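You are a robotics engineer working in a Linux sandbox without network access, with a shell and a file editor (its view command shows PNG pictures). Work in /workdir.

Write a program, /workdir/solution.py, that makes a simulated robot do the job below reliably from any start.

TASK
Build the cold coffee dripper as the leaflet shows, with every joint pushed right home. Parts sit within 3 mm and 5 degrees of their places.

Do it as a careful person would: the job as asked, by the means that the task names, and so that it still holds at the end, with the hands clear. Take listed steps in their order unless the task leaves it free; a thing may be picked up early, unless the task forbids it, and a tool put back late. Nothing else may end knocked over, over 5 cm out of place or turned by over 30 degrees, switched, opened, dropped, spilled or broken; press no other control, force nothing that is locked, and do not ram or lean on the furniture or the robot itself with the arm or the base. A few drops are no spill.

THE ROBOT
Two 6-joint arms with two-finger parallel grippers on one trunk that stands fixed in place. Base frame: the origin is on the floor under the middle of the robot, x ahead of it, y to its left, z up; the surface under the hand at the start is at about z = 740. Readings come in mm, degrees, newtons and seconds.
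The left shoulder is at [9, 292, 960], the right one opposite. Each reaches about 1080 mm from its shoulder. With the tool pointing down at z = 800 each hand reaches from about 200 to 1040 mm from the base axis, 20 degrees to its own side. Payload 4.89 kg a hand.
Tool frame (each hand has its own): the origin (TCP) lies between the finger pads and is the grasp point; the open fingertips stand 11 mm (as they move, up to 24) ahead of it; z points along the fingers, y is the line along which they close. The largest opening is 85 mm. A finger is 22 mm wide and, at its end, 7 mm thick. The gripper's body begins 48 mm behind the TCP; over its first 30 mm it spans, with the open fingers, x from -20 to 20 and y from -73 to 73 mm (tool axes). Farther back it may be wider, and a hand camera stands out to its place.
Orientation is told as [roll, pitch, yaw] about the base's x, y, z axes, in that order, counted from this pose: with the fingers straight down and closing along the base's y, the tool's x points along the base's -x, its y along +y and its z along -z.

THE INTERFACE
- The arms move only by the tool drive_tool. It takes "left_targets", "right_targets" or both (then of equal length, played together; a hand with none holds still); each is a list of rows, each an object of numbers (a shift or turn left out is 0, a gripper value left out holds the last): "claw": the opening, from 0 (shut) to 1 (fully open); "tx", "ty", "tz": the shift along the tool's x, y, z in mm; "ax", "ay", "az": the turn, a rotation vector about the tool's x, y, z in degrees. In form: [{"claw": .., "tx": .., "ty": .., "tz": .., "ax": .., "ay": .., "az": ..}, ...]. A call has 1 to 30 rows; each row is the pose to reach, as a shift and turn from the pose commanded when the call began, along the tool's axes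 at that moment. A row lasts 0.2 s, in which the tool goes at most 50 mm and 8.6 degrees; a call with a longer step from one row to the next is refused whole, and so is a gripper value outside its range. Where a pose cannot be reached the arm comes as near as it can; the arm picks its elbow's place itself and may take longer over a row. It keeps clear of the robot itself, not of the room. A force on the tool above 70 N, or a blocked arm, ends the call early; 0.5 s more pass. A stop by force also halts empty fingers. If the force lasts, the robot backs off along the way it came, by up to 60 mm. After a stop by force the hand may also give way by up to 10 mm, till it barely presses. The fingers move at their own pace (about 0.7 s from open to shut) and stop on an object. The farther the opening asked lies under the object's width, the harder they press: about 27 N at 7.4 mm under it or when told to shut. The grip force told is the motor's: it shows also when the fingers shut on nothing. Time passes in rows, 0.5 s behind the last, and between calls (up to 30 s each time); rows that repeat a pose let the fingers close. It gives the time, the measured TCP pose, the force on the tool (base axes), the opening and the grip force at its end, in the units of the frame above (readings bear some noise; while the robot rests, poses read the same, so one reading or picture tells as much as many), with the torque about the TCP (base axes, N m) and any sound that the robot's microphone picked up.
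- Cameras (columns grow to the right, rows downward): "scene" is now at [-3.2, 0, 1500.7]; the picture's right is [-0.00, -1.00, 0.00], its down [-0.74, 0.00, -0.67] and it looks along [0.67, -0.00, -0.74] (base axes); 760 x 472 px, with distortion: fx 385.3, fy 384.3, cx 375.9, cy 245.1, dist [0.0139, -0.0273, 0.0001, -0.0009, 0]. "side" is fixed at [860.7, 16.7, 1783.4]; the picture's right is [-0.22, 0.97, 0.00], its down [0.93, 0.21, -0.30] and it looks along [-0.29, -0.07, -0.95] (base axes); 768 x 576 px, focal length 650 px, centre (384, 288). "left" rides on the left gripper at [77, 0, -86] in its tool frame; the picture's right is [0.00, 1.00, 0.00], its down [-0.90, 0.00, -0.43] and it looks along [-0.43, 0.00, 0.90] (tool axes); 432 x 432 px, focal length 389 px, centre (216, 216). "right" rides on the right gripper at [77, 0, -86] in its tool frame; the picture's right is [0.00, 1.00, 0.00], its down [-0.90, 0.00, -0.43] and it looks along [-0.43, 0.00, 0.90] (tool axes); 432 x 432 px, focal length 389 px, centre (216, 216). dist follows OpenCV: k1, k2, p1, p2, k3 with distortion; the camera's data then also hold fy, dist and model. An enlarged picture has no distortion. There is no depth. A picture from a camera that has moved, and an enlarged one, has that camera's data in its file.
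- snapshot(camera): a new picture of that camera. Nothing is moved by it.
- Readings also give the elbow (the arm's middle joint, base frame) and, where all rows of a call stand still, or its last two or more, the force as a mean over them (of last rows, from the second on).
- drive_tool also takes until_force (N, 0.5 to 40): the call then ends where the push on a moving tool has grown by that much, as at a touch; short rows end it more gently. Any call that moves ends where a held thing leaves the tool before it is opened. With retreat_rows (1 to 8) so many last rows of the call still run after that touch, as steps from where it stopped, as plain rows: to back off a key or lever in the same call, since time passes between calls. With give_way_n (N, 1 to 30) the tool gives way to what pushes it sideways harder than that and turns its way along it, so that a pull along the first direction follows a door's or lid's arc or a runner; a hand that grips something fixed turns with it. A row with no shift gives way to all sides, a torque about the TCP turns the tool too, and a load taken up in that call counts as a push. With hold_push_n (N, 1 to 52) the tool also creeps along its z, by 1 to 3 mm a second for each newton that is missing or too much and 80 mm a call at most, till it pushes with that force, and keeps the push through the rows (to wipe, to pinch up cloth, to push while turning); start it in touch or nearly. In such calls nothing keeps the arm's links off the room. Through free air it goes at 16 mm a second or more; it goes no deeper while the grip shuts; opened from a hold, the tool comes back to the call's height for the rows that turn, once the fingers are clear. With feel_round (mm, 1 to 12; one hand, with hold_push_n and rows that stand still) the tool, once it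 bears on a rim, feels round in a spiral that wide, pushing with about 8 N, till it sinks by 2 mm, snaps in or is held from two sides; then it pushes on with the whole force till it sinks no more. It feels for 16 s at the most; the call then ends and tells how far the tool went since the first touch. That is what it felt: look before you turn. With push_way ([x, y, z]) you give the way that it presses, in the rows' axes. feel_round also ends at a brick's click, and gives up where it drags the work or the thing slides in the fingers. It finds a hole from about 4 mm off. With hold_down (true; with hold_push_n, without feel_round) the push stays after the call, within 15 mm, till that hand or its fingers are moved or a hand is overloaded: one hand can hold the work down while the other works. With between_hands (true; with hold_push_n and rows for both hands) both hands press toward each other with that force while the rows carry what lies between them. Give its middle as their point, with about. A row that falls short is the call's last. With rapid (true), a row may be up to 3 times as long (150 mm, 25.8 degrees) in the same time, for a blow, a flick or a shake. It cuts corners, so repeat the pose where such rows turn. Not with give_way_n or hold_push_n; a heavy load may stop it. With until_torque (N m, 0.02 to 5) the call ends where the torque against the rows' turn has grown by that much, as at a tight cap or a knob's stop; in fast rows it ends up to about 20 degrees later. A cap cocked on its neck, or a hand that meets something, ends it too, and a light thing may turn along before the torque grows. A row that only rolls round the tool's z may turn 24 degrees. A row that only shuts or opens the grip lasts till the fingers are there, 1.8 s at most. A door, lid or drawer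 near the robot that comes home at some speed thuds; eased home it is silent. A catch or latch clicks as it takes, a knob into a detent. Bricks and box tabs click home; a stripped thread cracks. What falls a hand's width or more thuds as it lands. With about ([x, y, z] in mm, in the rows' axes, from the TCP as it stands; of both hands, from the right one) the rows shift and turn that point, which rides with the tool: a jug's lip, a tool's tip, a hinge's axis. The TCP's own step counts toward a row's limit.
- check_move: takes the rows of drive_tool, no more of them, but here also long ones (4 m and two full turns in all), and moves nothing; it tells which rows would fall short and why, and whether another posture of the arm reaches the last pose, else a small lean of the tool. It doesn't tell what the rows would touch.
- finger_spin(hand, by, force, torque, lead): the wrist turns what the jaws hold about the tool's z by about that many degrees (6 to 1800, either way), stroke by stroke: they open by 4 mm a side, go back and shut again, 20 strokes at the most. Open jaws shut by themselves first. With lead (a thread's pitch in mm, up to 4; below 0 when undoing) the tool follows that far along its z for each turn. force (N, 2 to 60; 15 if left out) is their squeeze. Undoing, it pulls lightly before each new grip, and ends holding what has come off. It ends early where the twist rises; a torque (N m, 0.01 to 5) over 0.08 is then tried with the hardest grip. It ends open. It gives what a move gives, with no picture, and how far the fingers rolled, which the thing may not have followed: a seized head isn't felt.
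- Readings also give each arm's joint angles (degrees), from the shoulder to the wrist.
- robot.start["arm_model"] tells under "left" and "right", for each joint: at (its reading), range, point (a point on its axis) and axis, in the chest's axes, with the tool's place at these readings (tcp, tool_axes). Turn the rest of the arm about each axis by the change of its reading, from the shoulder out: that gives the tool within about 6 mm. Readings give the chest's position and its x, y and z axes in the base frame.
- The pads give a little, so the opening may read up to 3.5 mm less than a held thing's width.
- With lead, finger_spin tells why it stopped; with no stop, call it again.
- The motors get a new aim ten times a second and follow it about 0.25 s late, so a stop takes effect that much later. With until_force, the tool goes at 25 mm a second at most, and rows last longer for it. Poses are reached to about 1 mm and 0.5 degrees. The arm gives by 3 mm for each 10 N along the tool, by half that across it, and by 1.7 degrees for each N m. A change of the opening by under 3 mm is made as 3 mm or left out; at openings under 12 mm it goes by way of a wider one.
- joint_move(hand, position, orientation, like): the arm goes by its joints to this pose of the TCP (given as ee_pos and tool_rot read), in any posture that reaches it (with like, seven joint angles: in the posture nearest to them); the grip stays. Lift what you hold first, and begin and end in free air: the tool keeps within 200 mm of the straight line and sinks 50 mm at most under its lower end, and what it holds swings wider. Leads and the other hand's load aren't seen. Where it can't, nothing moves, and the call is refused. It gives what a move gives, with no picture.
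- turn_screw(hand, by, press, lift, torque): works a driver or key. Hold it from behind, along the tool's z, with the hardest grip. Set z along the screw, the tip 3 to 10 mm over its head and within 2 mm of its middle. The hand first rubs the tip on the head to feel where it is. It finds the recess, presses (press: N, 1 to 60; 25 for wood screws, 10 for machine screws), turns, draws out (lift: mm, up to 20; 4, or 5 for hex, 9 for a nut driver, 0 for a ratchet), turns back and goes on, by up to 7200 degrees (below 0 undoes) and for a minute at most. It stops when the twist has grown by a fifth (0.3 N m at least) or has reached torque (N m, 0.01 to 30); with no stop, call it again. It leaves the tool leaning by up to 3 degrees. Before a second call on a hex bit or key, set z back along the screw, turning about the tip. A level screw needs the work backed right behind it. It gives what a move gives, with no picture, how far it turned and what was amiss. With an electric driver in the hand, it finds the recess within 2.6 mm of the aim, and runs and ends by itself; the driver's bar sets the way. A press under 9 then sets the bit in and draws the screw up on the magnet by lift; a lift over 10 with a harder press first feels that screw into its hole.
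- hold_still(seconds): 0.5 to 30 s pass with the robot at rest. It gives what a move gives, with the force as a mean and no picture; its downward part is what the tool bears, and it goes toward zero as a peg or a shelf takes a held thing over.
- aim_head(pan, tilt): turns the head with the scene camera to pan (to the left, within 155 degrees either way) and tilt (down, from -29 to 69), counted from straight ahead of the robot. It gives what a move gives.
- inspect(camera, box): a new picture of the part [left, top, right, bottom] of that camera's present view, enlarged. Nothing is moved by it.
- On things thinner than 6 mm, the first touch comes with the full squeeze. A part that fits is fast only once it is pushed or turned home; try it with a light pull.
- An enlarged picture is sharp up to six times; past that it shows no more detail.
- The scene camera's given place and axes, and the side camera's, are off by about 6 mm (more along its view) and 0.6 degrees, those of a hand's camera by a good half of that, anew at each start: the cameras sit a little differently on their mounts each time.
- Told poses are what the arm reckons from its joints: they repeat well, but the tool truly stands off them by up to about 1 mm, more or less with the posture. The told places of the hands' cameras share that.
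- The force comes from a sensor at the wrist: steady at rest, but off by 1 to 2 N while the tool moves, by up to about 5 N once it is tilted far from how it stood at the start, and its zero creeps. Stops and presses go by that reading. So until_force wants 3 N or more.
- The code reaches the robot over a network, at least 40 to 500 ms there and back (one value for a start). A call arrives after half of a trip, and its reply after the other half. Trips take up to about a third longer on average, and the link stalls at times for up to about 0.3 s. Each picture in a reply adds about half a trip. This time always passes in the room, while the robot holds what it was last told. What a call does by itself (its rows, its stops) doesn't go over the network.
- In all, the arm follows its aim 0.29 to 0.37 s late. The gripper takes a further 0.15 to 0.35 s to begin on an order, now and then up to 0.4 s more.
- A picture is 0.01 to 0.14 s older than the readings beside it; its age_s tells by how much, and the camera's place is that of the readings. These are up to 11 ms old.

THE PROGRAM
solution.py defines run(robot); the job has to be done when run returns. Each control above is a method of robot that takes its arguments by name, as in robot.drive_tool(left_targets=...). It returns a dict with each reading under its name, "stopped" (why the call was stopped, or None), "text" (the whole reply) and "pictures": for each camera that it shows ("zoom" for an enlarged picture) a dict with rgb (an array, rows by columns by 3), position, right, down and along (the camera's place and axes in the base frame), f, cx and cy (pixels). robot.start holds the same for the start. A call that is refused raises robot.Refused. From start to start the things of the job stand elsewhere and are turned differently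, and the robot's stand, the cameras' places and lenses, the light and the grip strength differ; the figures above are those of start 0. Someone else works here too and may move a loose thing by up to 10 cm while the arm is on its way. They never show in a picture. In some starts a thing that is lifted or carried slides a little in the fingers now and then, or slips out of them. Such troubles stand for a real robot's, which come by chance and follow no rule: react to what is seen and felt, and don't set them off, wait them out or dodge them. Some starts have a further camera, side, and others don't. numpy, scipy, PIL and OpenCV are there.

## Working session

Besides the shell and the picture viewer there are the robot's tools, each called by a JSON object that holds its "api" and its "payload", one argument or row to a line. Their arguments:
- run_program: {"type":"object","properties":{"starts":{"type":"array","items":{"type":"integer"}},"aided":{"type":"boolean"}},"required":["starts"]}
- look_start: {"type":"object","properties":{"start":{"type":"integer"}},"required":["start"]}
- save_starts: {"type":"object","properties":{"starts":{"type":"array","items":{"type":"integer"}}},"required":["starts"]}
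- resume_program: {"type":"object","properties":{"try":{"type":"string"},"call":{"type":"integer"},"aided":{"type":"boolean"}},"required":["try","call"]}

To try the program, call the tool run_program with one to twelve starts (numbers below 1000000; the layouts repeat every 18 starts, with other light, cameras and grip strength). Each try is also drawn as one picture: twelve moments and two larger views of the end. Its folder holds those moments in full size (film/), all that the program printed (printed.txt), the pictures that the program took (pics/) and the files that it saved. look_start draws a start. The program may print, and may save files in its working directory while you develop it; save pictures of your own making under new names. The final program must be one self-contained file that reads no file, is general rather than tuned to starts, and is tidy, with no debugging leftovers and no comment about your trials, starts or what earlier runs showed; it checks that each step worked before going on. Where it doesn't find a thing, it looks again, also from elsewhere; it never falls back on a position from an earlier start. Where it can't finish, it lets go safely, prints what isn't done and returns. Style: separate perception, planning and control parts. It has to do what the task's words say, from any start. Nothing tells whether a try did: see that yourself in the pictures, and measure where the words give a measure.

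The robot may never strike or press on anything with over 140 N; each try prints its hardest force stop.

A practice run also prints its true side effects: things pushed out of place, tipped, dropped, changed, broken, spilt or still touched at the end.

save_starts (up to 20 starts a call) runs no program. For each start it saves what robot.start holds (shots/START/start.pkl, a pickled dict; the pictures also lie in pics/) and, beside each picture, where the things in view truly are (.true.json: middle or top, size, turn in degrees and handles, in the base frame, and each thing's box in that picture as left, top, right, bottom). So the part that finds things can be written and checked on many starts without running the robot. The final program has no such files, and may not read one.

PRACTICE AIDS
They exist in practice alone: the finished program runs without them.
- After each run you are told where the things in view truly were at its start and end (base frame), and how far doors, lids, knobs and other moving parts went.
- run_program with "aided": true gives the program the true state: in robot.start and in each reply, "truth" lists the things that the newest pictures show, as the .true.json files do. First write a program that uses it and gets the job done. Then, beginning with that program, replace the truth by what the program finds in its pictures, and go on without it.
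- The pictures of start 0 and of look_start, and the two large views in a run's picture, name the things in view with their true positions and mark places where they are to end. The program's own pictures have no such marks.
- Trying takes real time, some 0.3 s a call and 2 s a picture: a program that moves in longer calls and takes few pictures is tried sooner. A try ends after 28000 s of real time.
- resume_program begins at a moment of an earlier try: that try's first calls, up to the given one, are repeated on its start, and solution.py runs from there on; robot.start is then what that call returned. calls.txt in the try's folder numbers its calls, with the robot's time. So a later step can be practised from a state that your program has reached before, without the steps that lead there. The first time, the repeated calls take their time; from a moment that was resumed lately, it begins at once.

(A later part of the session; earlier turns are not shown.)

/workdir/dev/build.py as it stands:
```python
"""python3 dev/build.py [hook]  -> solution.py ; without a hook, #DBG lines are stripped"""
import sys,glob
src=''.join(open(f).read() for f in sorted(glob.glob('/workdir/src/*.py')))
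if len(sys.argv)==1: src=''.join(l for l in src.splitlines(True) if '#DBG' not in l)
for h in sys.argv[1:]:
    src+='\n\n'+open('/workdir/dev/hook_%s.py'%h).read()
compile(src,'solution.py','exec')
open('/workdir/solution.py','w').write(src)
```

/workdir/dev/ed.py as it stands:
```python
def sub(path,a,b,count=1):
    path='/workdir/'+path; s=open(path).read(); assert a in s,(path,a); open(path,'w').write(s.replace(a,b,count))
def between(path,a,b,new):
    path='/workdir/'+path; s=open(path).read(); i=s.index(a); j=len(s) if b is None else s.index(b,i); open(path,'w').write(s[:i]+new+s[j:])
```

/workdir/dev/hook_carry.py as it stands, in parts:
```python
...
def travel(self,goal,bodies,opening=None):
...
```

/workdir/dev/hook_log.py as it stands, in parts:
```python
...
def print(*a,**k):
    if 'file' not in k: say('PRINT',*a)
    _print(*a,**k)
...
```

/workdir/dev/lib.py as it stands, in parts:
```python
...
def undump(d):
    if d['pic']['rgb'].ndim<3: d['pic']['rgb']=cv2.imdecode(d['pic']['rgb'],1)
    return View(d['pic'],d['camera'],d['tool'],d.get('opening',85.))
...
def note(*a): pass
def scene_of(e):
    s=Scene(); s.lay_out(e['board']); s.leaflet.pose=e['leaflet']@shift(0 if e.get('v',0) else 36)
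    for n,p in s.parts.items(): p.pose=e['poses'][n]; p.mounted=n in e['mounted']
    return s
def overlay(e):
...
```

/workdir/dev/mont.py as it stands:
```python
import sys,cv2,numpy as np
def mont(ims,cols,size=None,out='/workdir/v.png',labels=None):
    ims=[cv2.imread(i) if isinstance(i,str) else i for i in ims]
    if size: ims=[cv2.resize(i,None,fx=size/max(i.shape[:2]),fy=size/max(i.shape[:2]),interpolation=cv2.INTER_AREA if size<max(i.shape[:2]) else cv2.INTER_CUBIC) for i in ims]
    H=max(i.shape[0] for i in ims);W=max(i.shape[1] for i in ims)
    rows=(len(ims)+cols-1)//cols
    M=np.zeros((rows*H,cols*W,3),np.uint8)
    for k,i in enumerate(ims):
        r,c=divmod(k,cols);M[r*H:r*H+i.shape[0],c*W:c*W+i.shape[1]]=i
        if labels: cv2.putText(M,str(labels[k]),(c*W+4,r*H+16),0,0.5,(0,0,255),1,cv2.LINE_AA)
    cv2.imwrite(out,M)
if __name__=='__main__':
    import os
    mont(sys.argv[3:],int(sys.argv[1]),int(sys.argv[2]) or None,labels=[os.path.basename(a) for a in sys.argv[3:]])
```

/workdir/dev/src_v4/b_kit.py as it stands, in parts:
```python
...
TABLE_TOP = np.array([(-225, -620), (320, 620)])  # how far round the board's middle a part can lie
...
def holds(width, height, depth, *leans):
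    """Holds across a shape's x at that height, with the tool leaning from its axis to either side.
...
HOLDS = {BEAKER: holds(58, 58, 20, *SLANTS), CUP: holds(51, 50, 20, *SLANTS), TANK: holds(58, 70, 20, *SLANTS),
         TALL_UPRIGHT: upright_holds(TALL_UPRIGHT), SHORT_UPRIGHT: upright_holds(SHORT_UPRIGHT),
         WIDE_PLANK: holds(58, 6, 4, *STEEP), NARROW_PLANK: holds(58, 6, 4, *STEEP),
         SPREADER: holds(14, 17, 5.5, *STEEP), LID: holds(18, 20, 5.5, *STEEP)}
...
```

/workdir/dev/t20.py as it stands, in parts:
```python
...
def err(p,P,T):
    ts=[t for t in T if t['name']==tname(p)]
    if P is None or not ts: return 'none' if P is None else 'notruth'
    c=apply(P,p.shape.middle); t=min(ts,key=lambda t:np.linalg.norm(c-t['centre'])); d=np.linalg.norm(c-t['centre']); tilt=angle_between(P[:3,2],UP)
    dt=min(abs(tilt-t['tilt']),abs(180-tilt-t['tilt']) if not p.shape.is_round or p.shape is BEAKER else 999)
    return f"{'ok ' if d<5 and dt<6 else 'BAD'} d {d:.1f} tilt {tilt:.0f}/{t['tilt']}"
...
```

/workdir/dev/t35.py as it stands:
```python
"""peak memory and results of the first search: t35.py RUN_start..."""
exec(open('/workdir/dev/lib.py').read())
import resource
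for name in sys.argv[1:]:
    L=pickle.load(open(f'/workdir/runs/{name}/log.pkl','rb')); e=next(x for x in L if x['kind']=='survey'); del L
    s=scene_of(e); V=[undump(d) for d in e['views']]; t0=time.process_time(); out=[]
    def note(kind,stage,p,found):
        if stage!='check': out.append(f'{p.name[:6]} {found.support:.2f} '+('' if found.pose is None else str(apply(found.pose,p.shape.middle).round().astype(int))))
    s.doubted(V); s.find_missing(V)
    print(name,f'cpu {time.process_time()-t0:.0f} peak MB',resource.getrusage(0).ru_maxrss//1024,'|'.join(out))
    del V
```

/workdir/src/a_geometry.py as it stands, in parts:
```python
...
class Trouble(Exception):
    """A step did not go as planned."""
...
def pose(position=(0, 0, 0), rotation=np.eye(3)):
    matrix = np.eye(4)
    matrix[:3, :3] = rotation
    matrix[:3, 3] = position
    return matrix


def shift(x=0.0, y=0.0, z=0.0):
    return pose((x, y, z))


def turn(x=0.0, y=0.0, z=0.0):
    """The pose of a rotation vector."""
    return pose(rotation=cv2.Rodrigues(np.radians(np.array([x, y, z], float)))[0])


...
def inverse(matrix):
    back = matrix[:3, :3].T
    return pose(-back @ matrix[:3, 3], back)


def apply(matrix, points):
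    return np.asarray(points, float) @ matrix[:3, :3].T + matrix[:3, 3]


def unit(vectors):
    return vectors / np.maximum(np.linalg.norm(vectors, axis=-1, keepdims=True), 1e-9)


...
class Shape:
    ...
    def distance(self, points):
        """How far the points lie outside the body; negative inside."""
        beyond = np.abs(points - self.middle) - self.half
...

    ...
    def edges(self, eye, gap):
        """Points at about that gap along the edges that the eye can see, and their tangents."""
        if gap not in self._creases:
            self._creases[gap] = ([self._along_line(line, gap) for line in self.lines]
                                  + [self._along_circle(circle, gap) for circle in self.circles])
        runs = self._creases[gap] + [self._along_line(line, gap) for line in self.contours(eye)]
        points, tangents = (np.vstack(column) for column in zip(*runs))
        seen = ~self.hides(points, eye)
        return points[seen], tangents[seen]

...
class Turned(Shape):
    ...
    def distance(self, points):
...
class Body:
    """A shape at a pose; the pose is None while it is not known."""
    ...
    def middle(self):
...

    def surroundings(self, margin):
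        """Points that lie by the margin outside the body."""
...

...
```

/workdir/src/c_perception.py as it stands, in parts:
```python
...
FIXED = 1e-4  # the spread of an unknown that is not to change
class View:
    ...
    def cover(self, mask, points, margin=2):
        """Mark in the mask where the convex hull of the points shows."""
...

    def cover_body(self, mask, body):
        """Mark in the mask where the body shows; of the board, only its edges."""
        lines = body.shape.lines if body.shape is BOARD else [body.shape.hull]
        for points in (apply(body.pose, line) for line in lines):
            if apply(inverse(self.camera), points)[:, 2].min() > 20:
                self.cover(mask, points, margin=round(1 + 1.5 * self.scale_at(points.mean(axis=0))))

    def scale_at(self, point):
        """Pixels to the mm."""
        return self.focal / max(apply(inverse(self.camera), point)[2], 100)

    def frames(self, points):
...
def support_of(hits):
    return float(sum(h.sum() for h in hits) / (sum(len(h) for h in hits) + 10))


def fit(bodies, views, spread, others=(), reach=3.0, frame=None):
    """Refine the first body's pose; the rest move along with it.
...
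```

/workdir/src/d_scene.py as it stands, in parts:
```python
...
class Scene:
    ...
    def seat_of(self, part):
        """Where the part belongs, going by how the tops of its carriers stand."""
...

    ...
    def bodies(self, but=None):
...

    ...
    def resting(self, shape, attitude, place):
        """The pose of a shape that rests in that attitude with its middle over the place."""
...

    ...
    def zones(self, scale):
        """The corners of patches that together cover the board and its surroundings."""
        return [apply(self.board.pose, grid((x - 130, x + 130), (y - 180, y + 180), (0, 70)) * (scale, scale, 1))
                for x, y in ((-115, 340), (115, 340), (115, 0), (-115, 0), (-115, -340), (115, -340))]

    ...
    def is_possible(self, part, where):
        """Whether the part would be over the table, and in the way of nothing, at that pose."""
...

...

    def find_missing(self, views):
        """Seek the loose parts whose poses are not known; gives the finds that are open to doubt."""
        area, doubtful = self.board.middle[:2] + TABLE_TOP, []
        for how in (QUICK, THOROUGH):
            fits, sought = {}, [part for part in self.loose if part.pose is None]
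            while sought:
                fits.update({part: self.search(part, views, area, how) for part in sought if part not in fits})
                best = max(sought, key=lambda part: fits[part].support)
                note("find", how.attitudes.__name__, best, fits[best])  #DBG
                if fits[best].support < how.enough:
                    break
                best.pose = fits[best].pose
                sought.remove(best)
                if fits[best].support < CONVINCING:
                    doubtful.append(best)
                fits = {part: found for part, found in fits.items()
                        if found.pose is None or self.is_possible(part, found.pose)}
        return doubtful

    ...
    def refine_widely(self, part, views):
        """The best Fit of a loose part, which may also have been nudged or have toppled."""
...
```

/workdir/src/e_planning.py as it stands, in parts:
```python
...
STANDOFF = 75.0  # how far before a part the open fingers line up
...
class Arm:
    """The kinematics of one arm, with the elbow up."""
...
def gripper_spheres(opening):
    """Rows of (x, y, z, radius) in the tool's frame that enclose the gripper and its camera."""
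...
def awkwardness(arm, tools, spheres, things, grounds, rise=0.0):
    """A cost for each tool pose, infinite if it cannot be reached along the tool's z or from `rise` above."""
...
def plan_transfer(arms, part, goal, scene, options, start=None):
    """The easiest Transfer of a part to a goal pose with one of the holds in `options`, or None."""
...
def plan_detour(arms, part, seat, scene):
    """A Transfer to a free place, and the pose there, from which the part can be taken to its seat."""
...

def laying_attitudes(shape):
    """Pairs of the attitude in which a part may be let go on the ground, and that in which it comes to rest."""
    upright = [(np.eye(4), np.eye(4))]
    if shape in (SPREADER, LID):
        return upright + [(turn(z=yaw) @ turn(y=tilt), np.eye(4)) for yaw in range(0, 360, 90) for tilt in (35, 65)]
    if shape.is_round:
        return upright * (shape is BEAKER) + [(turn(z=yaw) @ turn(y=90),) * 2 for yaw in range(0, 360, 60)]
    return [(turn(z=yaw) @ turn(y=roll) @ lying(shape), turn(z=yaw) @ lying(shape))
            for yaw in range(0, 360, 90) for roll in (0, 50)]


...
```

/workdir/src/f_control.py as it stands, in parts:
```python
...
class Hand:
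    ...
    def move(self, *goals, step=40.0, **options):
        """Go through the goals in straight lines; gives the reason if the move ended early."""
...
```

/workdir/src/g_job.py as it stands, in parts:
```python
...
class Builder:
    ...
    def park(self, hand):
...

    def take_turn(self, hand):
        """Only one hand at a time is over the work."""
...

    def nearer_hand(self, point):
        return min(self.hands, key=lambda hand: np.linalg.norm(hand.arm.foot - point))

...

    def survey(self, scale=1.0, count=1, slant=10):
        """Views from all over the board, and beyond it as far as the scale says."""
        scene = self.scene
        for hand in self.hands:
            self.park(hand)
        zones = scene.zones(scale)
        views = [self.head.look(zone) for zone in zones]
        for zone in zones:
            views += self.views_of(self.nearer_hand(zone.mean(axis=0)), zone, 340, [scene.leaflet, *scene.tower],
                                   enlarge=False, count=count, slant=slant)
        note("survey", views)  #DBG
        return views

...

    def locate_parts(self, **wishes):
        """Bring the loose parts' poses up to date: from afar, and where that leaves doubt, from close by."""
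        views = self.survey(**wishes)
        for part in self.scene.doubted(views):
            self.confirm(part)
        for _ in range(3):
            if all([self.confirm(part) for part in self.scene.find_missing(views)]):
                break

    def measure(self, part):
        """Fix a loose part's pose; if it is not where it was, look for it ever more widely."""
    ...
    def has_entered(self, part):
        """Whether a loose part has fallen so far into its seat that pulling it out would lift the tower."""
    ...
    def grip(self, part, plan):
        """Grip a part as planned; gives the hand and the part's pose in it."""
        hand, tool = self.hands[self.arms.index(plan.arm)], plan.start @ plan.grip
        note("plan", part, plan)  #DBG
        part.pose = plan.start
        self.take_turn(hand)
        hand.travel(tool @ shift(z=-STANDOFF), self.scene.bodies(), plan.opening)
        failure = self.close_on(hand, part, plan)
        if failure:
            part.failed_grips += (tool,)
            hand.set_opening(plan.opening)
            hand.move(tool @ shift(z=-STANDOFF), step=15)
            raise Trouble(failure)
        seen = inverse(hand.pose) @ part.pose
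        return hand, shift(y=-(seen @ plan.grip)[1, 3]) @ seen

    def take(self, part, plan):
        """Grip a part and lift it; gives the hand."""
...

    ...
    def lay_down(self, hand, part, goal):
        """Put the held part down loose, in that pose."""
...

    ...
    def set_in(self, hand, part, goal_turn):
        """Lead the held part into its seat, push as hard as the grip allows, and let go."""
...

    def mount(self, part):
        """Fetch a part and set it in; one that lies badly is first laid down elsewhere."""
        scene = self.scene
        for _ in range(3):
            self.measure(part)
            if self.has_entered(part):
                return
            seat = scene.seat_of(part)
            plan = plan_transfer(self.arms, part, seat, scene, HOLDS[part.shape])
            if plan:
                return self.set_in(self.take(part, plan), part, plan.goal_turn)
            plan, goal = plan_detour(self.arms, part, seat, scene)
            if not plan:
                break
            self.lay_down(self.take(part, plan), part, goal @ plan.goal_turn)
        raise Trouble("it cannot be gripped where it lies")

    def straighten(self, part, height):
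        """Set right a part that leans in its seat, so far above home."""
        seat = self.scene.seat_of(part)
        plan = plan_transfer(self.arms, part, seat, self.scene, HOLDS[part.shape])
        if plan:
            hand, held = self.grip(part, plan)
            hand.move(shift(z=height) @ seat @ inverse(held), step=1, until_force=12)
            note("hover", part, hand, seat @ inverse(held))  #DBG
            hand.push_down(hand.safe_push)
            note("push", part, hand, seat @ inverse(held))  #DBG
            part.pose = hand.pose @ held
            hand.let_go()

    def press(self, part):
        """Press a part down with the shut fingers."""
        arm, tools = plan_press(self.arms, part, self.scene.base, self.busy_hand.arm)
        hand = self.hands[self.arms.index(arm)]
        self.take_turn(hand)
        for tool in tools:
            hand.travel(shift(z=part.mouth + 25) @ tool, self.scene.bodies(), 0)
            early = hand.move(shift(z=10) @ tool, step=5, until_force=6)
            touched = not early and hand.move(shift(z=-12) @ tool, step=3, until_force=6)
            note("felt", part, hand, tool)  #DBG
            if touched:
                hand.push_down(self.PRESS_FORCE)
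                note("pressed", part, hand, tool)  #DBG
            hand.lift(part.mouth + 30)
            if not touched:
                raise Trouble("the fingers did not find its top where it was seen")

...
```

View /workdir/v.png

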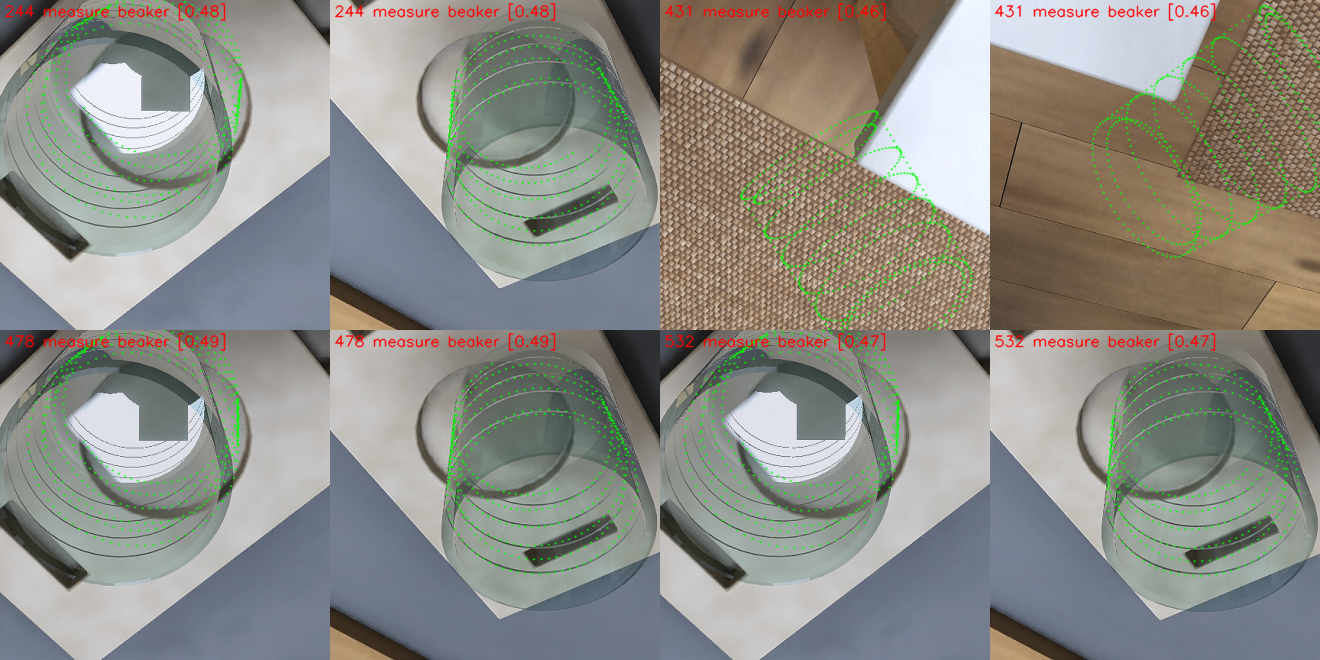

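```bash
cd /workdir && rm -rf dev/src_v5 && cp -r src dev/src_v5 && export OMP_NUM_THREADS=1 && python3 - <<'E'
import sys; sys.path.insert(0,'dev')
from ed import *
between('src/c_perception.py','    def cover_body(','    def scale_at(','''    def cover_body(self, mask, body):
        """Mark in the mask where the body shows; of a block, on which things may lie, only its edges."""
        pieces = [body.shape.hull]
        if isinstance(body.shape, Block):
            rings = [body.shape.along_circle(circle, 8)[0] for circle in body.shape.circles]
            pieces = body.shape.lines + [chord for ring in rings for chord in zip(ring, np.roll(ring, 1, axis=0))]
        for points in (apply(body.pose, piece) for piece in pieces):
            if apply(inverse(self.camera), points)[:, 2].min() > 20:
                self.cover(mask, points, margin=round(1 + 1.5 * self.scale_at(points.mean(axis=0))))

''')
sub('src/a_geometry.py','_along_circle','along_circle',10)
sub('src/a_geometry.py','_along_line','along_line',10)
sub('src/e_planning.py','def laying_attitudes(','''def shoving_ways(part):
    """The level directions in which a part can be pushed without swinging round."""
    if part.shape.is_round:
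        return [turn(z=bearing)[:3, 0] for bearing in range(0, 360, 30)]
    return [side * unit(axis * (1, 1, 0)) for axis in part.pose[:3, :3].T if abs(axis[2]) < 0.7 for side in (1, -1)]


def plan_shove(arms, part, scene):
    """The arm, and the poses between which its shut fingers push a part along the ground into the open; or None."""
    things, grounds, shoves = scene.things(but=part), scene.grounds(), []
    hull, lengths = apply(part.pose, part.shape.hull), np.arange(0, 171, 10)
    body = np.vstack([part.middle + share * (hull - part.middle) for share in (0, 0.35, 0.7, 1)])
    pushers = np.array([turn(z=yaw) @ hold.tool for yaw in range(0, 360, 30) for hold in holds(0, 0, -3, 0, 15, 30)])
    for way in shoving_ways(part):
        moves = lengths[:, None] * way
        rooms = np.array([other.distance(body + moves[:, None]).min(axis=1) for other in things + grounds])
        free = (rooms > np.minimum(rooms[:, :1], 0) - 1).all(axis=0) & (scene.board.distance(part.middle + moves) < 50)
        merits = np.where(np.cumprod(free), np.minimum(rooms[:len(things)].min(axis=0), 45) - lengths / 20, -np.inf)
        length = lengths[np.argmax(merits)]
        rear = part.middle + way * ((hull - part.middle) @ way).min()
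        stops = [shift(*(rear + ahead * way)[:2], hull[:, 2].min()) @ pushers for ahead in np.linspace(-20, length, 6)]
        for arm in arms if length else ():
            costs = np.max([awkwardness(arm, stop, gripper_spheres(0), things, grounds) for stop in stops], axis=0)
            best = np.argmin(costs)
            if np.isfinite(costs[best]):
                shoves.append((costs[best] - merits.max() / 3, arm, stops[0][best], stops[-1][best]))
    return min(shoves, key=lambda shove: shove[0])[1:] if shoves else None


def laying_attitudes(''')
between('src/g_job.py','    def mount(self, part):','    def straighten(','''    def shove(self, part):
        """Push a part that cannot be gripped into the open."""
        plan = plan_shove(self.arms, part, self.scene)
        if not plan:
            raise Trouble("it cannot be got at where it lies")
        arm, start, end = plan
        note("say", "FAKE shove", part.name, start[:3, 3], end[:3, 3], start[:3, 2])  #DBG
        hand = self.engage(arm)
        hand.travel(start @ shift(z=-STANDOFF), self.scene.bodies(), 0)
        if not hand.move(start, step=5, until_force=5):
            hand.move(end, step=5, until_force=8)
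            part.pose = shift(*0.85 * (hand.pose - start)[:2, 3]) @ part.pose
        hand.move(hand.aim @ shift(z=-STANDOFF), step=15)

    def mount(self, part):
        """Fetch a part and set it in; one that lies badly is first moved elsewhere."""
        scene = self.scene
        for _ in range(4):
            self.measure(part)
            if self.has_entered(part):
                return
            seat = scene.seat_of(part)
            plan = plan_transfer(self.arms, part, seat, scene, HOLDS[part.shape])
            if plan:
                return self.set_in(self.take(part, plan), part, plan.goal_turn)
            plan, goal = plan_detour(self.arms, part, seat, scene)
            if plan:
                self.lay_down(self.take(part, plan), part, goal @ plan.goal_turn)
            else:
                self.shove(part)
        raise Trouble("it cannot be gripped where it lies")

''')
sub('src/g_job.py','''    def nearer_hand(self, point):''','''    def engage(self, arm):
        """Give the turn to that arm's hand, and return the hand."""
        self.take_turn(self.hands[self.arms.index(arm)])
        return self.busy_hand

    def nearer_hand(self, point):''')
sub('src/g_job.py','''        hand, tool = self.hands[self.arms.index(plan.arm)], plan.start @ plan.grip
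        note("plan", part, plan)  #DBG
        part.pose = plan.start
        self.take_turn(hand)
''','''        note("plan", part, plan)  #DBG
        part.pose = plan.start
        hand, tool = self.engage(plan.arm), plan.start @ plan.grip
''')
sub('src/g_job.py','''        hand = self.hands[self.arms.index(arm)]
        self.take_turn(hand)
        for tool in tools:''','''        hand = self.engage(arm)
        for tool in tools:''')
E
cat > dev/t37.py <<'E'
exec(open('/workdir/dev/lib.py').read())
st=pickle.load(open('/workdir/shots/0/start.pkl','rb')); arms=[Arm(s,st) for s in('left','right')]
for f in(0,1):
  for name,P,poses,mounted,board,leaflet in pickle.load(open(f'/workdir/dev/bad{f}.pkl','rb')):
    s=scene_of(dict(v=1,board=board,leaflet=leaflet,poses=poses,mounted=mounted)); p=s.parts[name]; p.pose=P; t0=time.time()
    r=plan_shove(arms,p,s); out=f'{name} {(p.middle-s.base.middle).round()} {time.time()-t0:.0f}s '
    if r:
        d=(r[2]-r[1])[:3,3]; d-=unit(d)*10; m=p.middle+d; p.pose=s.resting(p.shape,pose(rotation=P[:3,:3]),m[:2]); seat=s.seat_of(p)
        out+=f'{d.round()} '+('direct' if plan_transfer(arms,p,seat,s,HOLDS[p.shape]) else 'detour' if plan_detour(arms,p,seat,s)[0] else 'none')
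    print(out,flush=True)
E
cat > dev/t38.py <<'E'
"""replay close looks that did not convince: t38.py RUN_start..."""
exec(open('/workdir/dev/t20.py').read().split("if __name__")[0])
for name in sys.argv[1:]:
    L=pickle.load(open(f'/workdir/runs/{name}/log.pkl','rb')); n=0
    for e in L:
        if e['kind']=='measure' and e['fits'][0][1]<0.7 and n<3:
            s=scene_of(e); p=s.parts[e['part']]; n+=1; f=s.refine_widely(p,[undump(d) for d in e['views']])
            print(name,round(e['t']),p.name,f"{e['fits'][0][1]:.2f}",err(p,e['fits'][0][0],e['truth']),'->',f'{f.support:.2f}',err(p,f.pose,e['truth']),flush=True)
E
timeout 550 python3 dev/t37.py & timeout 550 python3 dev/t38.py 025_start49 025_start40 025_start44 025_start46 025_start47; wait
```

```text
left tall upright [-81.  59.  -5.] 1s [ 3. 20.  0.] detour
025_start49 244 beaker 0.48 BAD d 21.9 tilt 172/0 -> 0.91 ok  d 0.7 tilt 0/0
left short upright [-85.  29.  -5.] 1s [ 12. 139.   0.] direct
left short upright [30. 66. 16.] 0s 
left short upright [22. 79. 16.] 0s 
025_start49 431 beaker 0.46 BAD d 653.3 tilt 84/0 -> 0.46 BAD d 653.3 tilt 84/0
right tall upright [-84. -35.  -6.] 1s [  3. -30.   0.] none
right tall upright [-18. 125.  -6.] 1s [-150.    0.    0.] direct
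right tall upright [-36.  48.  16.] 1s [-139.  -80.    0.] direct
025_start49 478 beaker 0.49 BAD d 22.0 tilt 174/0 -> 0.92 ok  d 0.6 tilt 0/0
spreader [ 10. 132.   3.] 2s [-52.  30.   0.] detour
025_start40 595 wide plank 0.33 BAD d 151.3 tilt 124/180 -> 0.44 BAD d 129.8 tilt 98/180
right short upright [-59. -53.  -6.] 1s [ 13. -27.   0.] direct
025_start44 668 filter cup 0.50 BAD d 92.2 tilt 130/66 -> 0.35 BAD d 100.7 tilt 140/66
right short upright [ 25. 108.  -6.] 1s [ 35. -20.   0.] none
025_start44 920 left short upright 0.26 BAD d 72.2 tilt 2/0 -> 0.42 BAD d 91.2 tilt 95/0
025_start46 1034 right short upright 0.47 BAD d 52.4 tilt 128/0 -> 0.47 BAD d 66.4 tilt 34/0
025_start46 1235 narrow plank 0.62 BAD d 250.8 tilt 123/180 -> 0.61 BAD d 246.5 tilt 122/180
025_start46 1449 tank 0.31 BAD d 258.5 tilt 135/113 -> 0.68 BAD d 162.8 tilt 31/113
025_start47 148 beaker 0.20 BAD d 673.4 tilt 87/0 -> 0.20 BAD d 673.4 tilt 87/0
025_start47 169 beaker 0.20 BAD d 690.2 tilt 96/0 -> 0.20 BAD d 690.2 tilt 96/0
025_start47 192 beaker 0.19 BAD d 748.2 tilt 89/0 -> 0.19 BAD d 748.2 tilt 89/0
```

```bash
cd /workdir && export OMP_NUM_THREADS=1; grep -h -E "find (usual|all)" runs/025_start47/log.txt | head -12 | grep beaker | cut -c1-120
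cat > dev/t39.py <<'E'
exec(open('/workdir/dev/lib.py').read())
L=pickle.load(open('/workdir/runs/025_start46/log.pkl','rb'))
e=[e for e in L if e['kind']=='measure' and abs(e['t']-1449)<1][0]
s=scene_of(e); p=s.parts[e['part']]; f=s.refine_widely(p,[undump(d) for d in e['views']]); print(apply(f.pose,p.shape.middle)-s.base.middle,f.support,s.is_possible(p,f.pose))
e['fits']=[(f.pose,f.support)]; ims=overlay(e)
L=pickle.load(open('/workdir/runs/025_start47/log.pkl','rb'))
for e in [e for e in L if e['kind']=='measure'][:2]: ims+=overlay(e)[:1]
mont(ims,4,330)
E
python3 dev/t39.py; (python3 dev/t20.py 025 40 41 43 47 > /tmp/a.txt 2>&1 &) ; (python3 dev/t20.py 025 44 46 > /tmp/b.txt 2>&1 &)
```

```text
 110.0 c60 find usual_attitudes beaker 0.67 at [ 641.7 -629.6  773.9] tilt 89.7 err [ 152.7 -642.6  -12.1] true tilt 0
 147.6 c64 find usual_attitudes beaker 0.67 at [ 674.  -633.1  769.4] tilt 91.5 err [ 185.  -646.1  -16.6] true tilt 0
 169.0 c68 find usual_attitudes beaker 0.66 at [ 844.8 -633.1  770.1] tilt 90.1 err [ 355.8 -646.1  -15.9] true tilt 0
 231.2 c93 find usual_attitudes beaker 0.66 at [ 645.3 -629.6  773.9] tilt 90.1 err [ 156.3 -642.6  -12.1] true tilt 0
 249.9 c97 find usual_attitudes beaker 0.67 at [ 867.8 -633.2  770.2] tilt 93.0 err [ 378.8 -646.2  -15.8] true tilt 0
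[44.99 44.24 70.03] 0.6842105388641357 True
```

View /workdir/v.png

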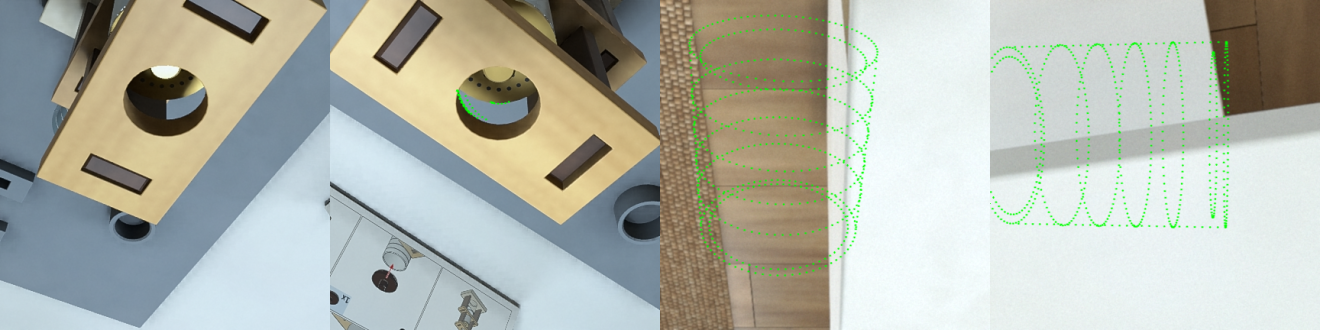

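```bash
cd /workdir && export OMP_NUM_THREADS=1; cat > dev/t40.py <<'E'
"""visible edge points of logged fits, true and false"""
exec(open('/workdir/dev/t20.py').read().split("if __name__")[0])
import collections
N=[0]; _s=support_of
def support_of(h): N[0]=sum(map(len,h)); return _s(h)
R=collections.defaultdict(list)
for f in sorted(glob.glob('/workdir/runs/025_*/log.pkl')):
    L=pickle.load(open(f,'rb')); V=None; seen=set()
    for e in L:
        k=e['kind']
        if k=='survey': V=[undump(d) for d in e['views']]
        if k in('find','measure','recheck','held','tower','final') and e['fits'] and e['fits'][0][0] is not None and e['fits'][0][1]>0.42 and e['truth']:
            P=e['fits'][0][0]; key=(k,e['part'],tuple((P[:3,3]//15).astype(int)))
            if key in seen or (k!='find' and 'views' not in e): continue
            seen.add(key); s=scene_of(e); p=s.parts[e['part']]
            fit([Body(p.shape,P)],V if k=='find' else [undump(d) for d in e['views']],(FIXED,)*6,[] if k=='held' else s.things(but=p))
            r=err(p,P,e['truth']); R[k,'ok' if k=='held' or r[:2]=='ok' or r=='notruth' or float(r.split()[2])<15 else 'BAD'].append((N[0],round(e['fits'][0][1],2),p.name[:6]))
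for k,v in sorted(R.items()): print(k,len(v),sorted(v)[:8] if k[1]=='ok' else sorted(x for x in v if x[1]>0.5))
E
timeout 570 python3 dev/t40.py
```

```text
('final', 'ok') 5 [(573, 0.81, 'lid'), (575, 0.76, 'lid'), (575, 0.88, 'lid'), (576, 0.83, 'lid'), (579, 0.81, 'lid')]
('find', 'BAD') 23 [(276, 0.6, 'spread'), (377, 0.67, 'beaker'), (393, 0.66, 'beaker'), (399, 0.7, 'tank'), (409, 0.67, 'beaker'), (472, 0.67, 'beaker'), (519, 0.67, 'beaker'), (1518, 0.68, 'beaker'), (1521, 0.62, 'beaker'), (1543, 0.58, 'beaker'), (1556, 0.57, 'beaker'), (1572, 0.66, 'beaker'), (1581, 0.65, 'beaker'), (1596, 0.55, 'beaker'), (1603, 0.65, 'beaker'), (1618, 0.57, 'beaker'), (1638, 0.68, 'beaker'), (1655, 0.55, 'beaker'), (1755, 0.52, 'beaker'), (1898, 0.59, 'beaker')]
('find', 'ok') 101 [(120, 0.8, 'lid'), (302, 0.87, 'spread'), (304, 0.9, 'spread'), (306, 0.86, 'spread'), (319, 0.87, 'filter'), (340, 0.86, 'spread'), (347, 0.69, 'lid'), (347, 0.86, 'spread')]
('held', 'ok') 58 [(81, 0.78, 'spread'), (82, 0.81, 'spread'), (82, 0.85, 'spread'), (83, 0.83, 'spread'), (84, 0.81, 'spread'), (98, 0.86, 'lid'), (102, 0.86, 'lid'), (103, 0.86, 'lid')]
('measure', 'BAD') 16 [(258, 0.62, 'narrow'), (290, 0.56, 'spread'), (883, 0.53, 'beaker'), (1205, 0.53, 'beaker')]
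('measure', 'ok') 89 [(292, 0.95, 'spread'), (292, 0.96, 'spread'), (293, 0.93, 'spread'), (294, 0.96, 'spread'), (295, 0.96, 'spread'), (298, 0.75, 'filter'), (303, 0.83, 'filter'), (305, 0.9, 'spread')]
('recheck', 'ok') 84 [(120, 0.92, 'filter'), (139, 0.92, 'lid'), (139, 0.92, 'spread'), (145, 0.88, 'spread'), (145, 0.92, 'spread'), (145, 0.92, 'spread'), (147, 0.9, 'spread'), (147, 0.9, 'spread')]
('tower', 'ok') 65 [(276, 0.95, 'spread'), (276, 0.96, 'spread'), (276, 0.96, 'spread'), (277, 0.95, 'spread'), (279, 0.95, 'spread'), (290, 0.87, 'left s'), (291, 0.86, 'left s'), (292, 0.91, 'left s')]
```

```bash
cd /workdir && export OMP_NUM_THREADS=1; python3 - <<'E'
import sys; sys.path.insert(0,'dev')
from ed import *
sub('src/c_perception.py','''    return float(sum(h.sum() for h in hits) / (sum(len(h) for h in hits) + 10))
''','''    """The share of edge points that are borne out; a mere sliver of a body counts for little."""
    return float(sum(h.sum() for h in hits) / max(sum(len(h) for h in hits) + 10, 80))
''')
sub('src/d_scene.py','''    def find_missing(self, views):
        """Seek the loose parts whose poses are not known; gives the finds that are open to doubt."""
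        area, doubtful = self.board.middle[:2] + TABLE_TOP, []
''','''    def find_missing(self, views, zones):
        """Seek in the zones the loose parts whose poses are not known; gives the finds that are open to doubt."""
        corners, doubtful = np.vstack(zones)[:, :2], []
        area = np.clip([corners.min(axis=0), corners.max(axis=0)], *self.board.middle[:2] + TABLE_TOP)
''')
sub('src/g_job.py','''    def survey(self, scale=1.0, count=1, slant=10):
        """Views from all over the board, and beyond it as far as the scale says."""
        scene = self.scene
        for hand in self.hands:
            self.park(hand)
        zones = scene.zones(scale)
''','''    def survey(self, zones, count, slant):
        """Views of each zone: one from the head, and so many from the nearer hand."""
        scene = self.scene
        for hand in self.hands:
            self.park(hand)
''')
sub('src/g_job.py','''    def locate_parts(self, **wishes):''','''    def locate_parts(self, scale=1.0, count=1, slant=10):''')
sub('src/g_job.py','''        views = self.survey(**wishes)
''','''        zones = self.scene.zones(scale)
        views = self.survey(zones, count, slant)
''')
sub('src/g_job.py','self.scene.find_missing(views)]','self.scene.find_missing(views, zones)]')
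sub('src/d_scene.py','''that together cover the board and its surroundings."""''','''that together cover the board, and its surroundings as far as the scale says."""''')
sub('dev/t20.py','s.find_missing(V)','s.find_missing(V,s.zones(sc))')
sub('dev/t35.py','s.find_missing(V)','s.find_missing(V,s.zones(1))')
E
for i in $(seq 56); do pgrep -f t20.py >/dev/null || break; sleep 10; done; cat /tmp/a.txt /tmp/b.txt | cut -c1-110
```

```text
40 t 100 views 12 cpu 78
40 t 198 views 12 cpu 14    check beaker 0.16 BAD d 21.1 tilt 1/0
40
t 424 views 12 cpu 58
   check left tall upright 0.26 BAD d 39.7 tilt 3/0
   usual left tall upright 0.44 BAD d 54.0 tilt 84/0
   all_a left tall upright 0.83 ok  d 1.4 tilt 0/0
40 t 581 views 12 cpu 9    check wide plank 0.27 BAD d 172.1 tilt 2/180
40 t 1104 views 12 cpu 8    check narrow plank 0.19 BAD d 25.6 tilt 1/0
40 t 1292 views 12 cpu 16    check tank 0.22 BAD d 22.4 tilt 89/90
41 t 107 views 12 cpu 50
41 t 219 views 12 cpu 1
41 t 337 views 12 cpu 1
43 t 102 views 12 cpu 48
43 t 213 views 12 cpu 13
43 t 690 views 12 cpu 2    check spreader 0.60 BAD d 68.8 tilt 4/0
43 t 960 views 12 cpu 0
47
t 110 views 12 cpu 73
   usual tank 0.70 BAD d 347.3 tilt 91/0
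   usual beaker 0.67 BAD d 660.6 tilt 90/0
   usual narrow plank 0.59 ok  d 3.1 tilt 3/9
   all_a narrow plank 0.89 ok  d 1.8 tilt 8/9
47
t 231 views 12 cpu 10
   check tank 0.70 BAD d 346.9 tilt 90/0
   usual beaker 0.66 BAD d 661.4 tilt 90/0
47
t 366 views 18 cpu 54
   check tank 0.49 BAD d 348.3 tilt 89/0
   usual beaker 0.57 ok  d 1.5 tilt 0/0
   all_a beaker 0.57 ok  d 1.5 tilt 0/0
47 t 495 views 12 cpu 10    check beaker 0.15 BAD d 21.8 tilt 1/0
47
t 661 views 12 cpu 43
   check right tall upright 0.12 BAD d 70.3 tilt 3/0
   usual right tall upright 0.00 none
   all_a right tall upright 0.88 ok  d 0.7 tilt 90/90
47 t 1005 views 12 cpu 8    check wide plank 0.33 BAD d 151.0 tilt 0/180
44
t 106 views 12 cpu 93
   usual filter cup 0.41 BAD d 37.1 tilt 5/58
   all_a filter cup 0.68 ok  d 0.9 tilt 57/58
44 t 223 views 12 cpu 1
44 t 342 views 12 cpu 1
44
t 656 views 12 cpu 20
   check filter cup 0.06 BAD d 100.2 tilt 67/66
   usual filter cup 0.36 BAD d 5.3 tilt 93/66
   all_a filter cup 0.76 ok  d 1.1 tilt 65/66
44
t 913 views 12 cpu 58
   check left short upright 0.07 BAD d 68.9 tilt 1/0
   usual left short upright 0.00 none
   all_a left short upright 0.90 ok  d 2.1 tilt 0/0
44 t 1156 views 12 cpu 0
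44 t 1419 views 12 cpu 0
46 t 114 views 12 cpu 48
46 t 314 views 12 cpu 1
46
t 461 views 12 cpu 48
   check left tall upright 0.38 BAD d 32.2 tilt 4/90
   usual left tall upright 0.00 none
   all_a left tall upright 0.89 ok  d 0.4 tilt 90/90
46
t 1027 views 12 cpu 46
   check right short upright 0.10 BAD d 82.3 tilt 1/0
   usual right short upright 0.00 none
   all_a right short upright 0.86 ok  d 1.5 tilt 0/0
46 t 1222 views 12 cpu 8    check narrow plank 0.29 BAD d 322.6 tilt 3/180
46
t 1435 views 12 cpu 42
   check tank 0.24 BAD d 222.9 tilt 1/113
   usual tank 0.43 BAD d 10.4 tilt 90/113
   all_a tank 0.70 ok  d 0.8 tilt 113/113
46 t 1668 views 12 cpu 0
```

```bash
cd /workdir && export OMP_NUM_THREADS=1; python3 dev/t20.py 025 47 49 > /tmp/a.txt 2>&1 & cd /workdir; awk '/DROP wide/{f=1} f' runs/025_start47/log.txt | grep -v "find check" | cut -c1-150 | head -9
```

```text
 961.8 c392 DROP wide plank 0.76 [55.3 -7.7 75.6]
 963.3 c393 SOUND ['heard: thud']
 969.6 c397 slip at [654.6 -22.5 957.3] w 0.0 F [-0.2 -0.3  0.5]
 969.6 c397 PRINT Trouble with the wide plank: it slipped out of the fingers.
1004.9 c419 survey 
1014.2 c423 measure wide plank 0.50 at [634.7 -12.8 806.1] tilt 56.2 err [-66.3 -11.8  50.1] true tilt 180 moved [ 30.5   2.2 -57.1]
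1014.2 c423 find usual_attitudes wide plank 0.87 at [701.5  -1.6 757.1] tilt 0.1 err [ 0.5 -0.6  1.1] true tilt 180
1051.3 c428 measure wide plank 0.93 at [701.4  -1.5 756.4] tilt 0.2 err [ 0.4 -0.5  0.4] true tilt 180 moved [-0.   0.2 -0.7]
1051.3 c428 PRINT Trouble with the wide plank: it cannot be gripped where it lies.
```

```bash
cd /workdir && echo "025_start47 1051.3 1" > dev/resume.txt; python3 dev/build.py log resume
```

```text
(no output)
```

{"api": "resume_program", "payload": {
  "try": "025_start47",
  "call": 428,
  "aided": true
}}

```text
start 47: the program ran to its end; ended at 1093 s after 17 calls; force stops 0; side effects: none; picture: runs/026_start47/film.png
truly, at the start (base frame, mm): dripper base middle [599.0, -14.0, 761.0], turned -91.0 degrees; coffee beaker middle [489.0, 13.0, 786.0], turned 116.0 degrees; tall upright middle [574.0, 236.0, 807.0], turned -91.0 degrees; tall upright middle [576.0, 306.0, 807.0], turned -91.0 degrees; wide plank middle [746.0, -35.0, 756.0], turned -63.0 degrees; short upright middle [563.0, -264.0, 801.0], turned -91.0 degrees; short upright middle [562.0, -334.0, 801.0], turned -91.0 degrees; narrow plank middle [786.0, -341.0, 755.0], turned 167.0 degrees; filter cup middle [478.0, 306.0, 782.0], turned 8.0 degrees; drip spreader middle [636.0, -333.0, 762.0], turned -93.0 degrees; drip tank middle [477.0, -296.0, 792.0], turned 109.0 degrees; drip tank lid middle [476.0, -158.0, 763.0], turned 112.0 degrees; coffee dripper parts board middle [629.0, -15.0, 756.0], turned -91.0 degrees; coffee dripper leaflet middle [966.0, 80.0, 873.0], turned -90.0 degrees
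truly, at the end (base frame, mm): dripper base middle [599.0, -14.0, 761.0], turned -91.0 degrees; coffee beaker middle [600.0, -15.0, 802.0], turned 120.0 degrees; tall upright middle [598.0, -76.0, 816.0], turned 89.0 degrees; tall upright middle [601.0, 47.0, 816.0], turned -91.0 degrees; wide plank middle [701.0, -1.0, 756.0], turned -92.0 degrees; short upright middle [564.0, -264.0, 801.0], turned -91.0 degrees; short upright middle [562.0, -334.0, 801.0], turned -91.0 degrees; narrow plank middle [786.0, -342.0, 755.0], turned 167.0 degrees; filter cup middle [478.0, 306.0, 782.0], turned 8.0 degrees; drip spreader middle [636.0, -333.0, 762.0], turned -93.0 degrees; drip tank middle [477.0, -296.0, 792.0], turned 109.0 degrees; drip tank lid middle [476.0, -158.0, 763.0], turned 112.0 degrees
[-1.8  4.6  4.1 -0.1  0.1  0. ]
[-1.1  3.4  4.2  0.2  0.1 -0.1]
Trouble with the wide plank: it cannot be got at where it lies.
Trouble with the wide plank: it cannot be got at where it lies.
Stopped: gave up on the wide plank. Not done: wide plank.
```

```bash
cd /workdir && cut -c1-200 runs/026_start47/log.txt | sed -n 3,9p; cut -c1-110 /tmp/a.txt | grep -v "^4[79]$" | head -30
```

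```text
1072.5 c10 measure wide plank 0.91 at [701.3  -1.5 756.5] tilt 0.1 err [ 0.3 -0.5  0.5] true tilt 180 moved [-0.2  0.1 -0.6]
1072.5 c10 PRINT Trouble with the wide plank: it cannot be got at where it lies.
1083.8 c14 measure wide plank 0.78 at [701.4  -1.5 756.8] tilt 0.1 err [ 0.4 -0.5  0.8] true tilt 180 moved [ 0.1  0.  -0. ]
1083.8 c14 PRINT Trouble with the wide plank: it cannot be got at where it lies.
1083.8 c14 PRINT Stopped: gave up on the wide plank. Not done: wide plank.
1093.3 c15 END cpu 10.220607869
t 110 views 12 cpu 77
   usual narrow plank 0.59 ok  d 3.1 tilt 3/9
   all_a narrow plank 0.89 ok  d 1.8 tilt 8/9
47 t 231 views 12 cpu 12    check tank 0.70 BAD d 346.9 tilt 90/0
t 366 views 18 cpu 60
   check tank 0.49 BAD d 348.3 tilt 89/0
   usual beaker 0.57 ok  d 1.5 tilt 0/0
   all_a beaker 0.57 ok  d 1.5 tilt 0/0
47 t 495 views 12 cpu 13    check beaker 0.15 BAD d 21.8 tilt 1/0
t 661 views 12 cpu 52
   check right tall upright 0.12 BAD d 70.3 tilt 3/0
   usual right tall upright 0.25 BAD d 33.8 tilt 93/90
   all_a right tall upright 0.88 ok  d 0.7 tilt 90/90
47 t 1005 views 12 cpu 10    check wide plank 0.33 BAD d 151.0 tilt 0/180
49 t 116 views 12 cpu 64
49 t 229 views 12 cpu 14    check beaker 0.40 BAD d 18.8 tilt 1/0
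49 t 307 views 12 cpu 13
49 t 405 views 18 cpu 18
```

```bash
cd /workdir && export OMP_NUM_THREADS=1; python3 - <<'E'
import sys; sys.path.insert(0,'dev')
from ed import *
between('src/e_planning.py','def plan_shove(','def laying_attitudes(','''def shove_length(part, way, scene):
    """How far a part had best be pushed that way before it meets anything, and the room that it gains by it."""
    lengths = np.arange(0, 171, 10)
    moves, hull = lengths[:, None] * way, apply(part.pose, part.shape.hull)
    bulk = np.vstack([part.middle + share * (hull - part.middle) for share in (0.35, 0.7, 1)])
    spaces = np.array([body.distance(bulk + moves[:, None]).min(axis=1) for body in scene.bodies(but=part)])
    free = (spaces > np.minimum(spaces[:, :1], 0) - 1).all(axis=0) & (scene.board.distance(part.middle + moves) < 50)
    room = np.min([body.distance(part.middle + moves) for body in scene.things(but=part)], axis=0).clip(max=80)
    gains = (room - room[0] - lengths / 20) * np.cumprod(free)
    return lengths[np.argmax(gains)], gains.max()


def plan_shove(arms, part, scene):
    """The arm, and the poses between which its shut fingers push a part along the ground into the open; or None."""
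    things, grounds, hull, shoves = scene.things(but=part), scene.grounds(), apply(part.pose, part.shape.hull), []
    pushers = np.array([turn(z=yaw) @ hold.tool for yaw in range(0, 360, 30) for hold in holds(0, 0, -3, 0, 15, 30)])
    for way, arm in product(shoving_ways(part), arms):
        length, gain = shove_length(part, way, scene)
        rear = part.middle + way * ((hull - part.middle) @ way).min()
        stops = [shift(*(rear + ahead * way)[:2], hull[:, 2].min()) @ pushers for ahead in np.linspace(-20, length, 6)]
        costs = np.max([awkwardness(arm, stop, gripper_spheres(0), things, grounds) for stop in stops], axis=0)
        best = np.argmin(costs)
        if length and np.isfinite(costs[best]):
            shoves.append((costs[best] - gain / 3, arm, stops[0][best], stops[-1][best]))
    return min(shoves, key=lambda shove: shove[0])[1:] if shoves else None


''')
E
python3 dev/t37.py; python3 dev/build.py log resume
```

```text
left tall upright [-81.  59.  -5.] 1s [16. 89.  0.] direct
left short upright [-85.  29.  -5.] 2s [ 12. 139.   0.] direct
left short upright [30. 66. 16.] 2s [ 10. -17.   0.] none
left short upright [22. 79. 16.] 2s 
right tall upright [-84. -35.  -6.] 1s 
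right tall upright [-18. 125.  -6.] 1s [-120.    0.    0.] direct
right tall upright [-36.  48.  16.] 1s [-104.  -60.    0.] direct
spreader [ 10. 132.   3.] 4s [120.   0.   0.] detour
right short upright [-59. -53.  -6.] 2s 
right short upright [ 25. 108.  -6.] 2s 
```

{"api": "resume_program", "payload": {
  "try": "025_start47",
  "call": 428,
  "aided": true
}}

```text
start 47: the program ran to its end; ended at 1223 s after 75 calls; force stops 0; side effects: none; picture: runs/027_start47/film.png
truly, at the start (base frame, mm): dripper base middle [599.0, -14.0, 761.0], turned -91.0 degrees; coffee beaker middle [489.0, 13.0, 786.0], turned 116.0 degrees; tall upright middle [574.0, 236.0, 807.0], turned -91.0 degrees; tall upright middle [576.0, 306.0, 807.0], turned -91.0 degrees; wide plank middle [746.0, -35.0, 756.0], turned -63.0 degrees; short upright middle [563.0, -264.0, 801.0], turned -91.0 degrees; short upright middle [562.0, -334.0, 801.0], turned -91.0 degrees; narrow plank middle [786.0, -341.0, 755.0], turned 167.0 degrees; filter cup middle [478.0, 306.0, 782.0], turned 8.0 degrees; drip spreader middle [636.0, -333.0, 762.0], turned -93.0 degrees; drip tank middle [477.0, -296.0, 792.0], turned 109.0 degrees; drip tank lid middle [476.0, -158.0, 763.0], turned 112.0 degrees; coffee dripper parts board middle [629.0, -15.0, 756.0], turned -91.0 degrees; coffee dripper leaflet middle [966.0, 80.0, 873.0], turned -90.0 degrees
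truly, at the end (base frame, mm): dripper base middle [599.0, -15.0, 761.0], turned -91.0 degrees; coffee beaker middle [600.0, -15.0, 802.0], turned 120.0 degrees; tall upright middle [598.0, -77.0, 816.0], turned 89.0 degrees; tall upright middle [601.0, 47.0, 816.0], turned -91.0 degrees; wide plank middle [600.0, -15.0, 866.0], turned -91.0 degrees; short upright middle [564.0, -264.0, 801.0], turned -91.0 degrees; short upright middle [562.0, -334.0, 801.0], turned -91.0 degrees; narrow plank middle [786.0, -342.0, 755.0], turned 167.0 degrees; filter cup middle [478.0, 306.0, 782.0], turned 8.0 degrees; drip spreader middle [636.0, -333.0, 762.0], turned -93.0 degrees; drip tank middle [477.0, -296.0, 792.0], turned 109.0 degrees; drip tank lid middle [476.0, -158.0, 763.0], turned 112.0 degrees
[-1.8  4.6  4.1 -0.1  0.1  0. ]
[-1.1  3.4  4.2  0.2  0.1 -0.1]
The dripper is built.
```

```bash
cd /workdir && cut -c1-200 runs/027_start47/log.txt | sed -n 3,10p
```

```text
1072.6 c10 measure wide plank 0.92 at [701.5  -1.4 756.5] tilt 0.1 err [ 0.5 -0.4  0.5] true tilt 180 moved [ 0.   0.2 -0.6]
1072.6 c10 FAKE shove wide plank [ 697.5 -101.3  777.9] [703.5  48.5 777.9] [-0. -0. -1.]
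1119.5 c24 measure wide plank 0.89 at [706.7 136.8 755.9] tilt 0.0 err [-0.3 -0.2 -0.1] true tilt 180 moved [-0.2 15.2 -0.8]
1126.6 c28 measure wide plank 0.83 at [706.9 136.7 755.5] tilt 0.4 err [-0.1 -0.3 -0.5] true tilt 180 moved [ 0.2 -0.1 -1.1]
1126.6 c28 plan wide plank L cost 3.3 lean 0 w 58 tooltilt 0 open 85
1132.5 c30 recheck wide plank 0.95 at [706.7 136.9 756.6] tilt 0.4 err [-0.3 -0.1  0.6] true tilt 180 moved [-0.2  0.3 -0.3]
1137.6 c33 recheck wide plank 0.93 at [706.7 136.6 756.7] tilt 0.3 err [-0.3 -0.4  0.7] true tilt 180 moved [-0.  -0.3 -0.5]
1140.3 c34 gripped wide plank 58.0 42.1 [ 0.   0.8 -0.3]
```

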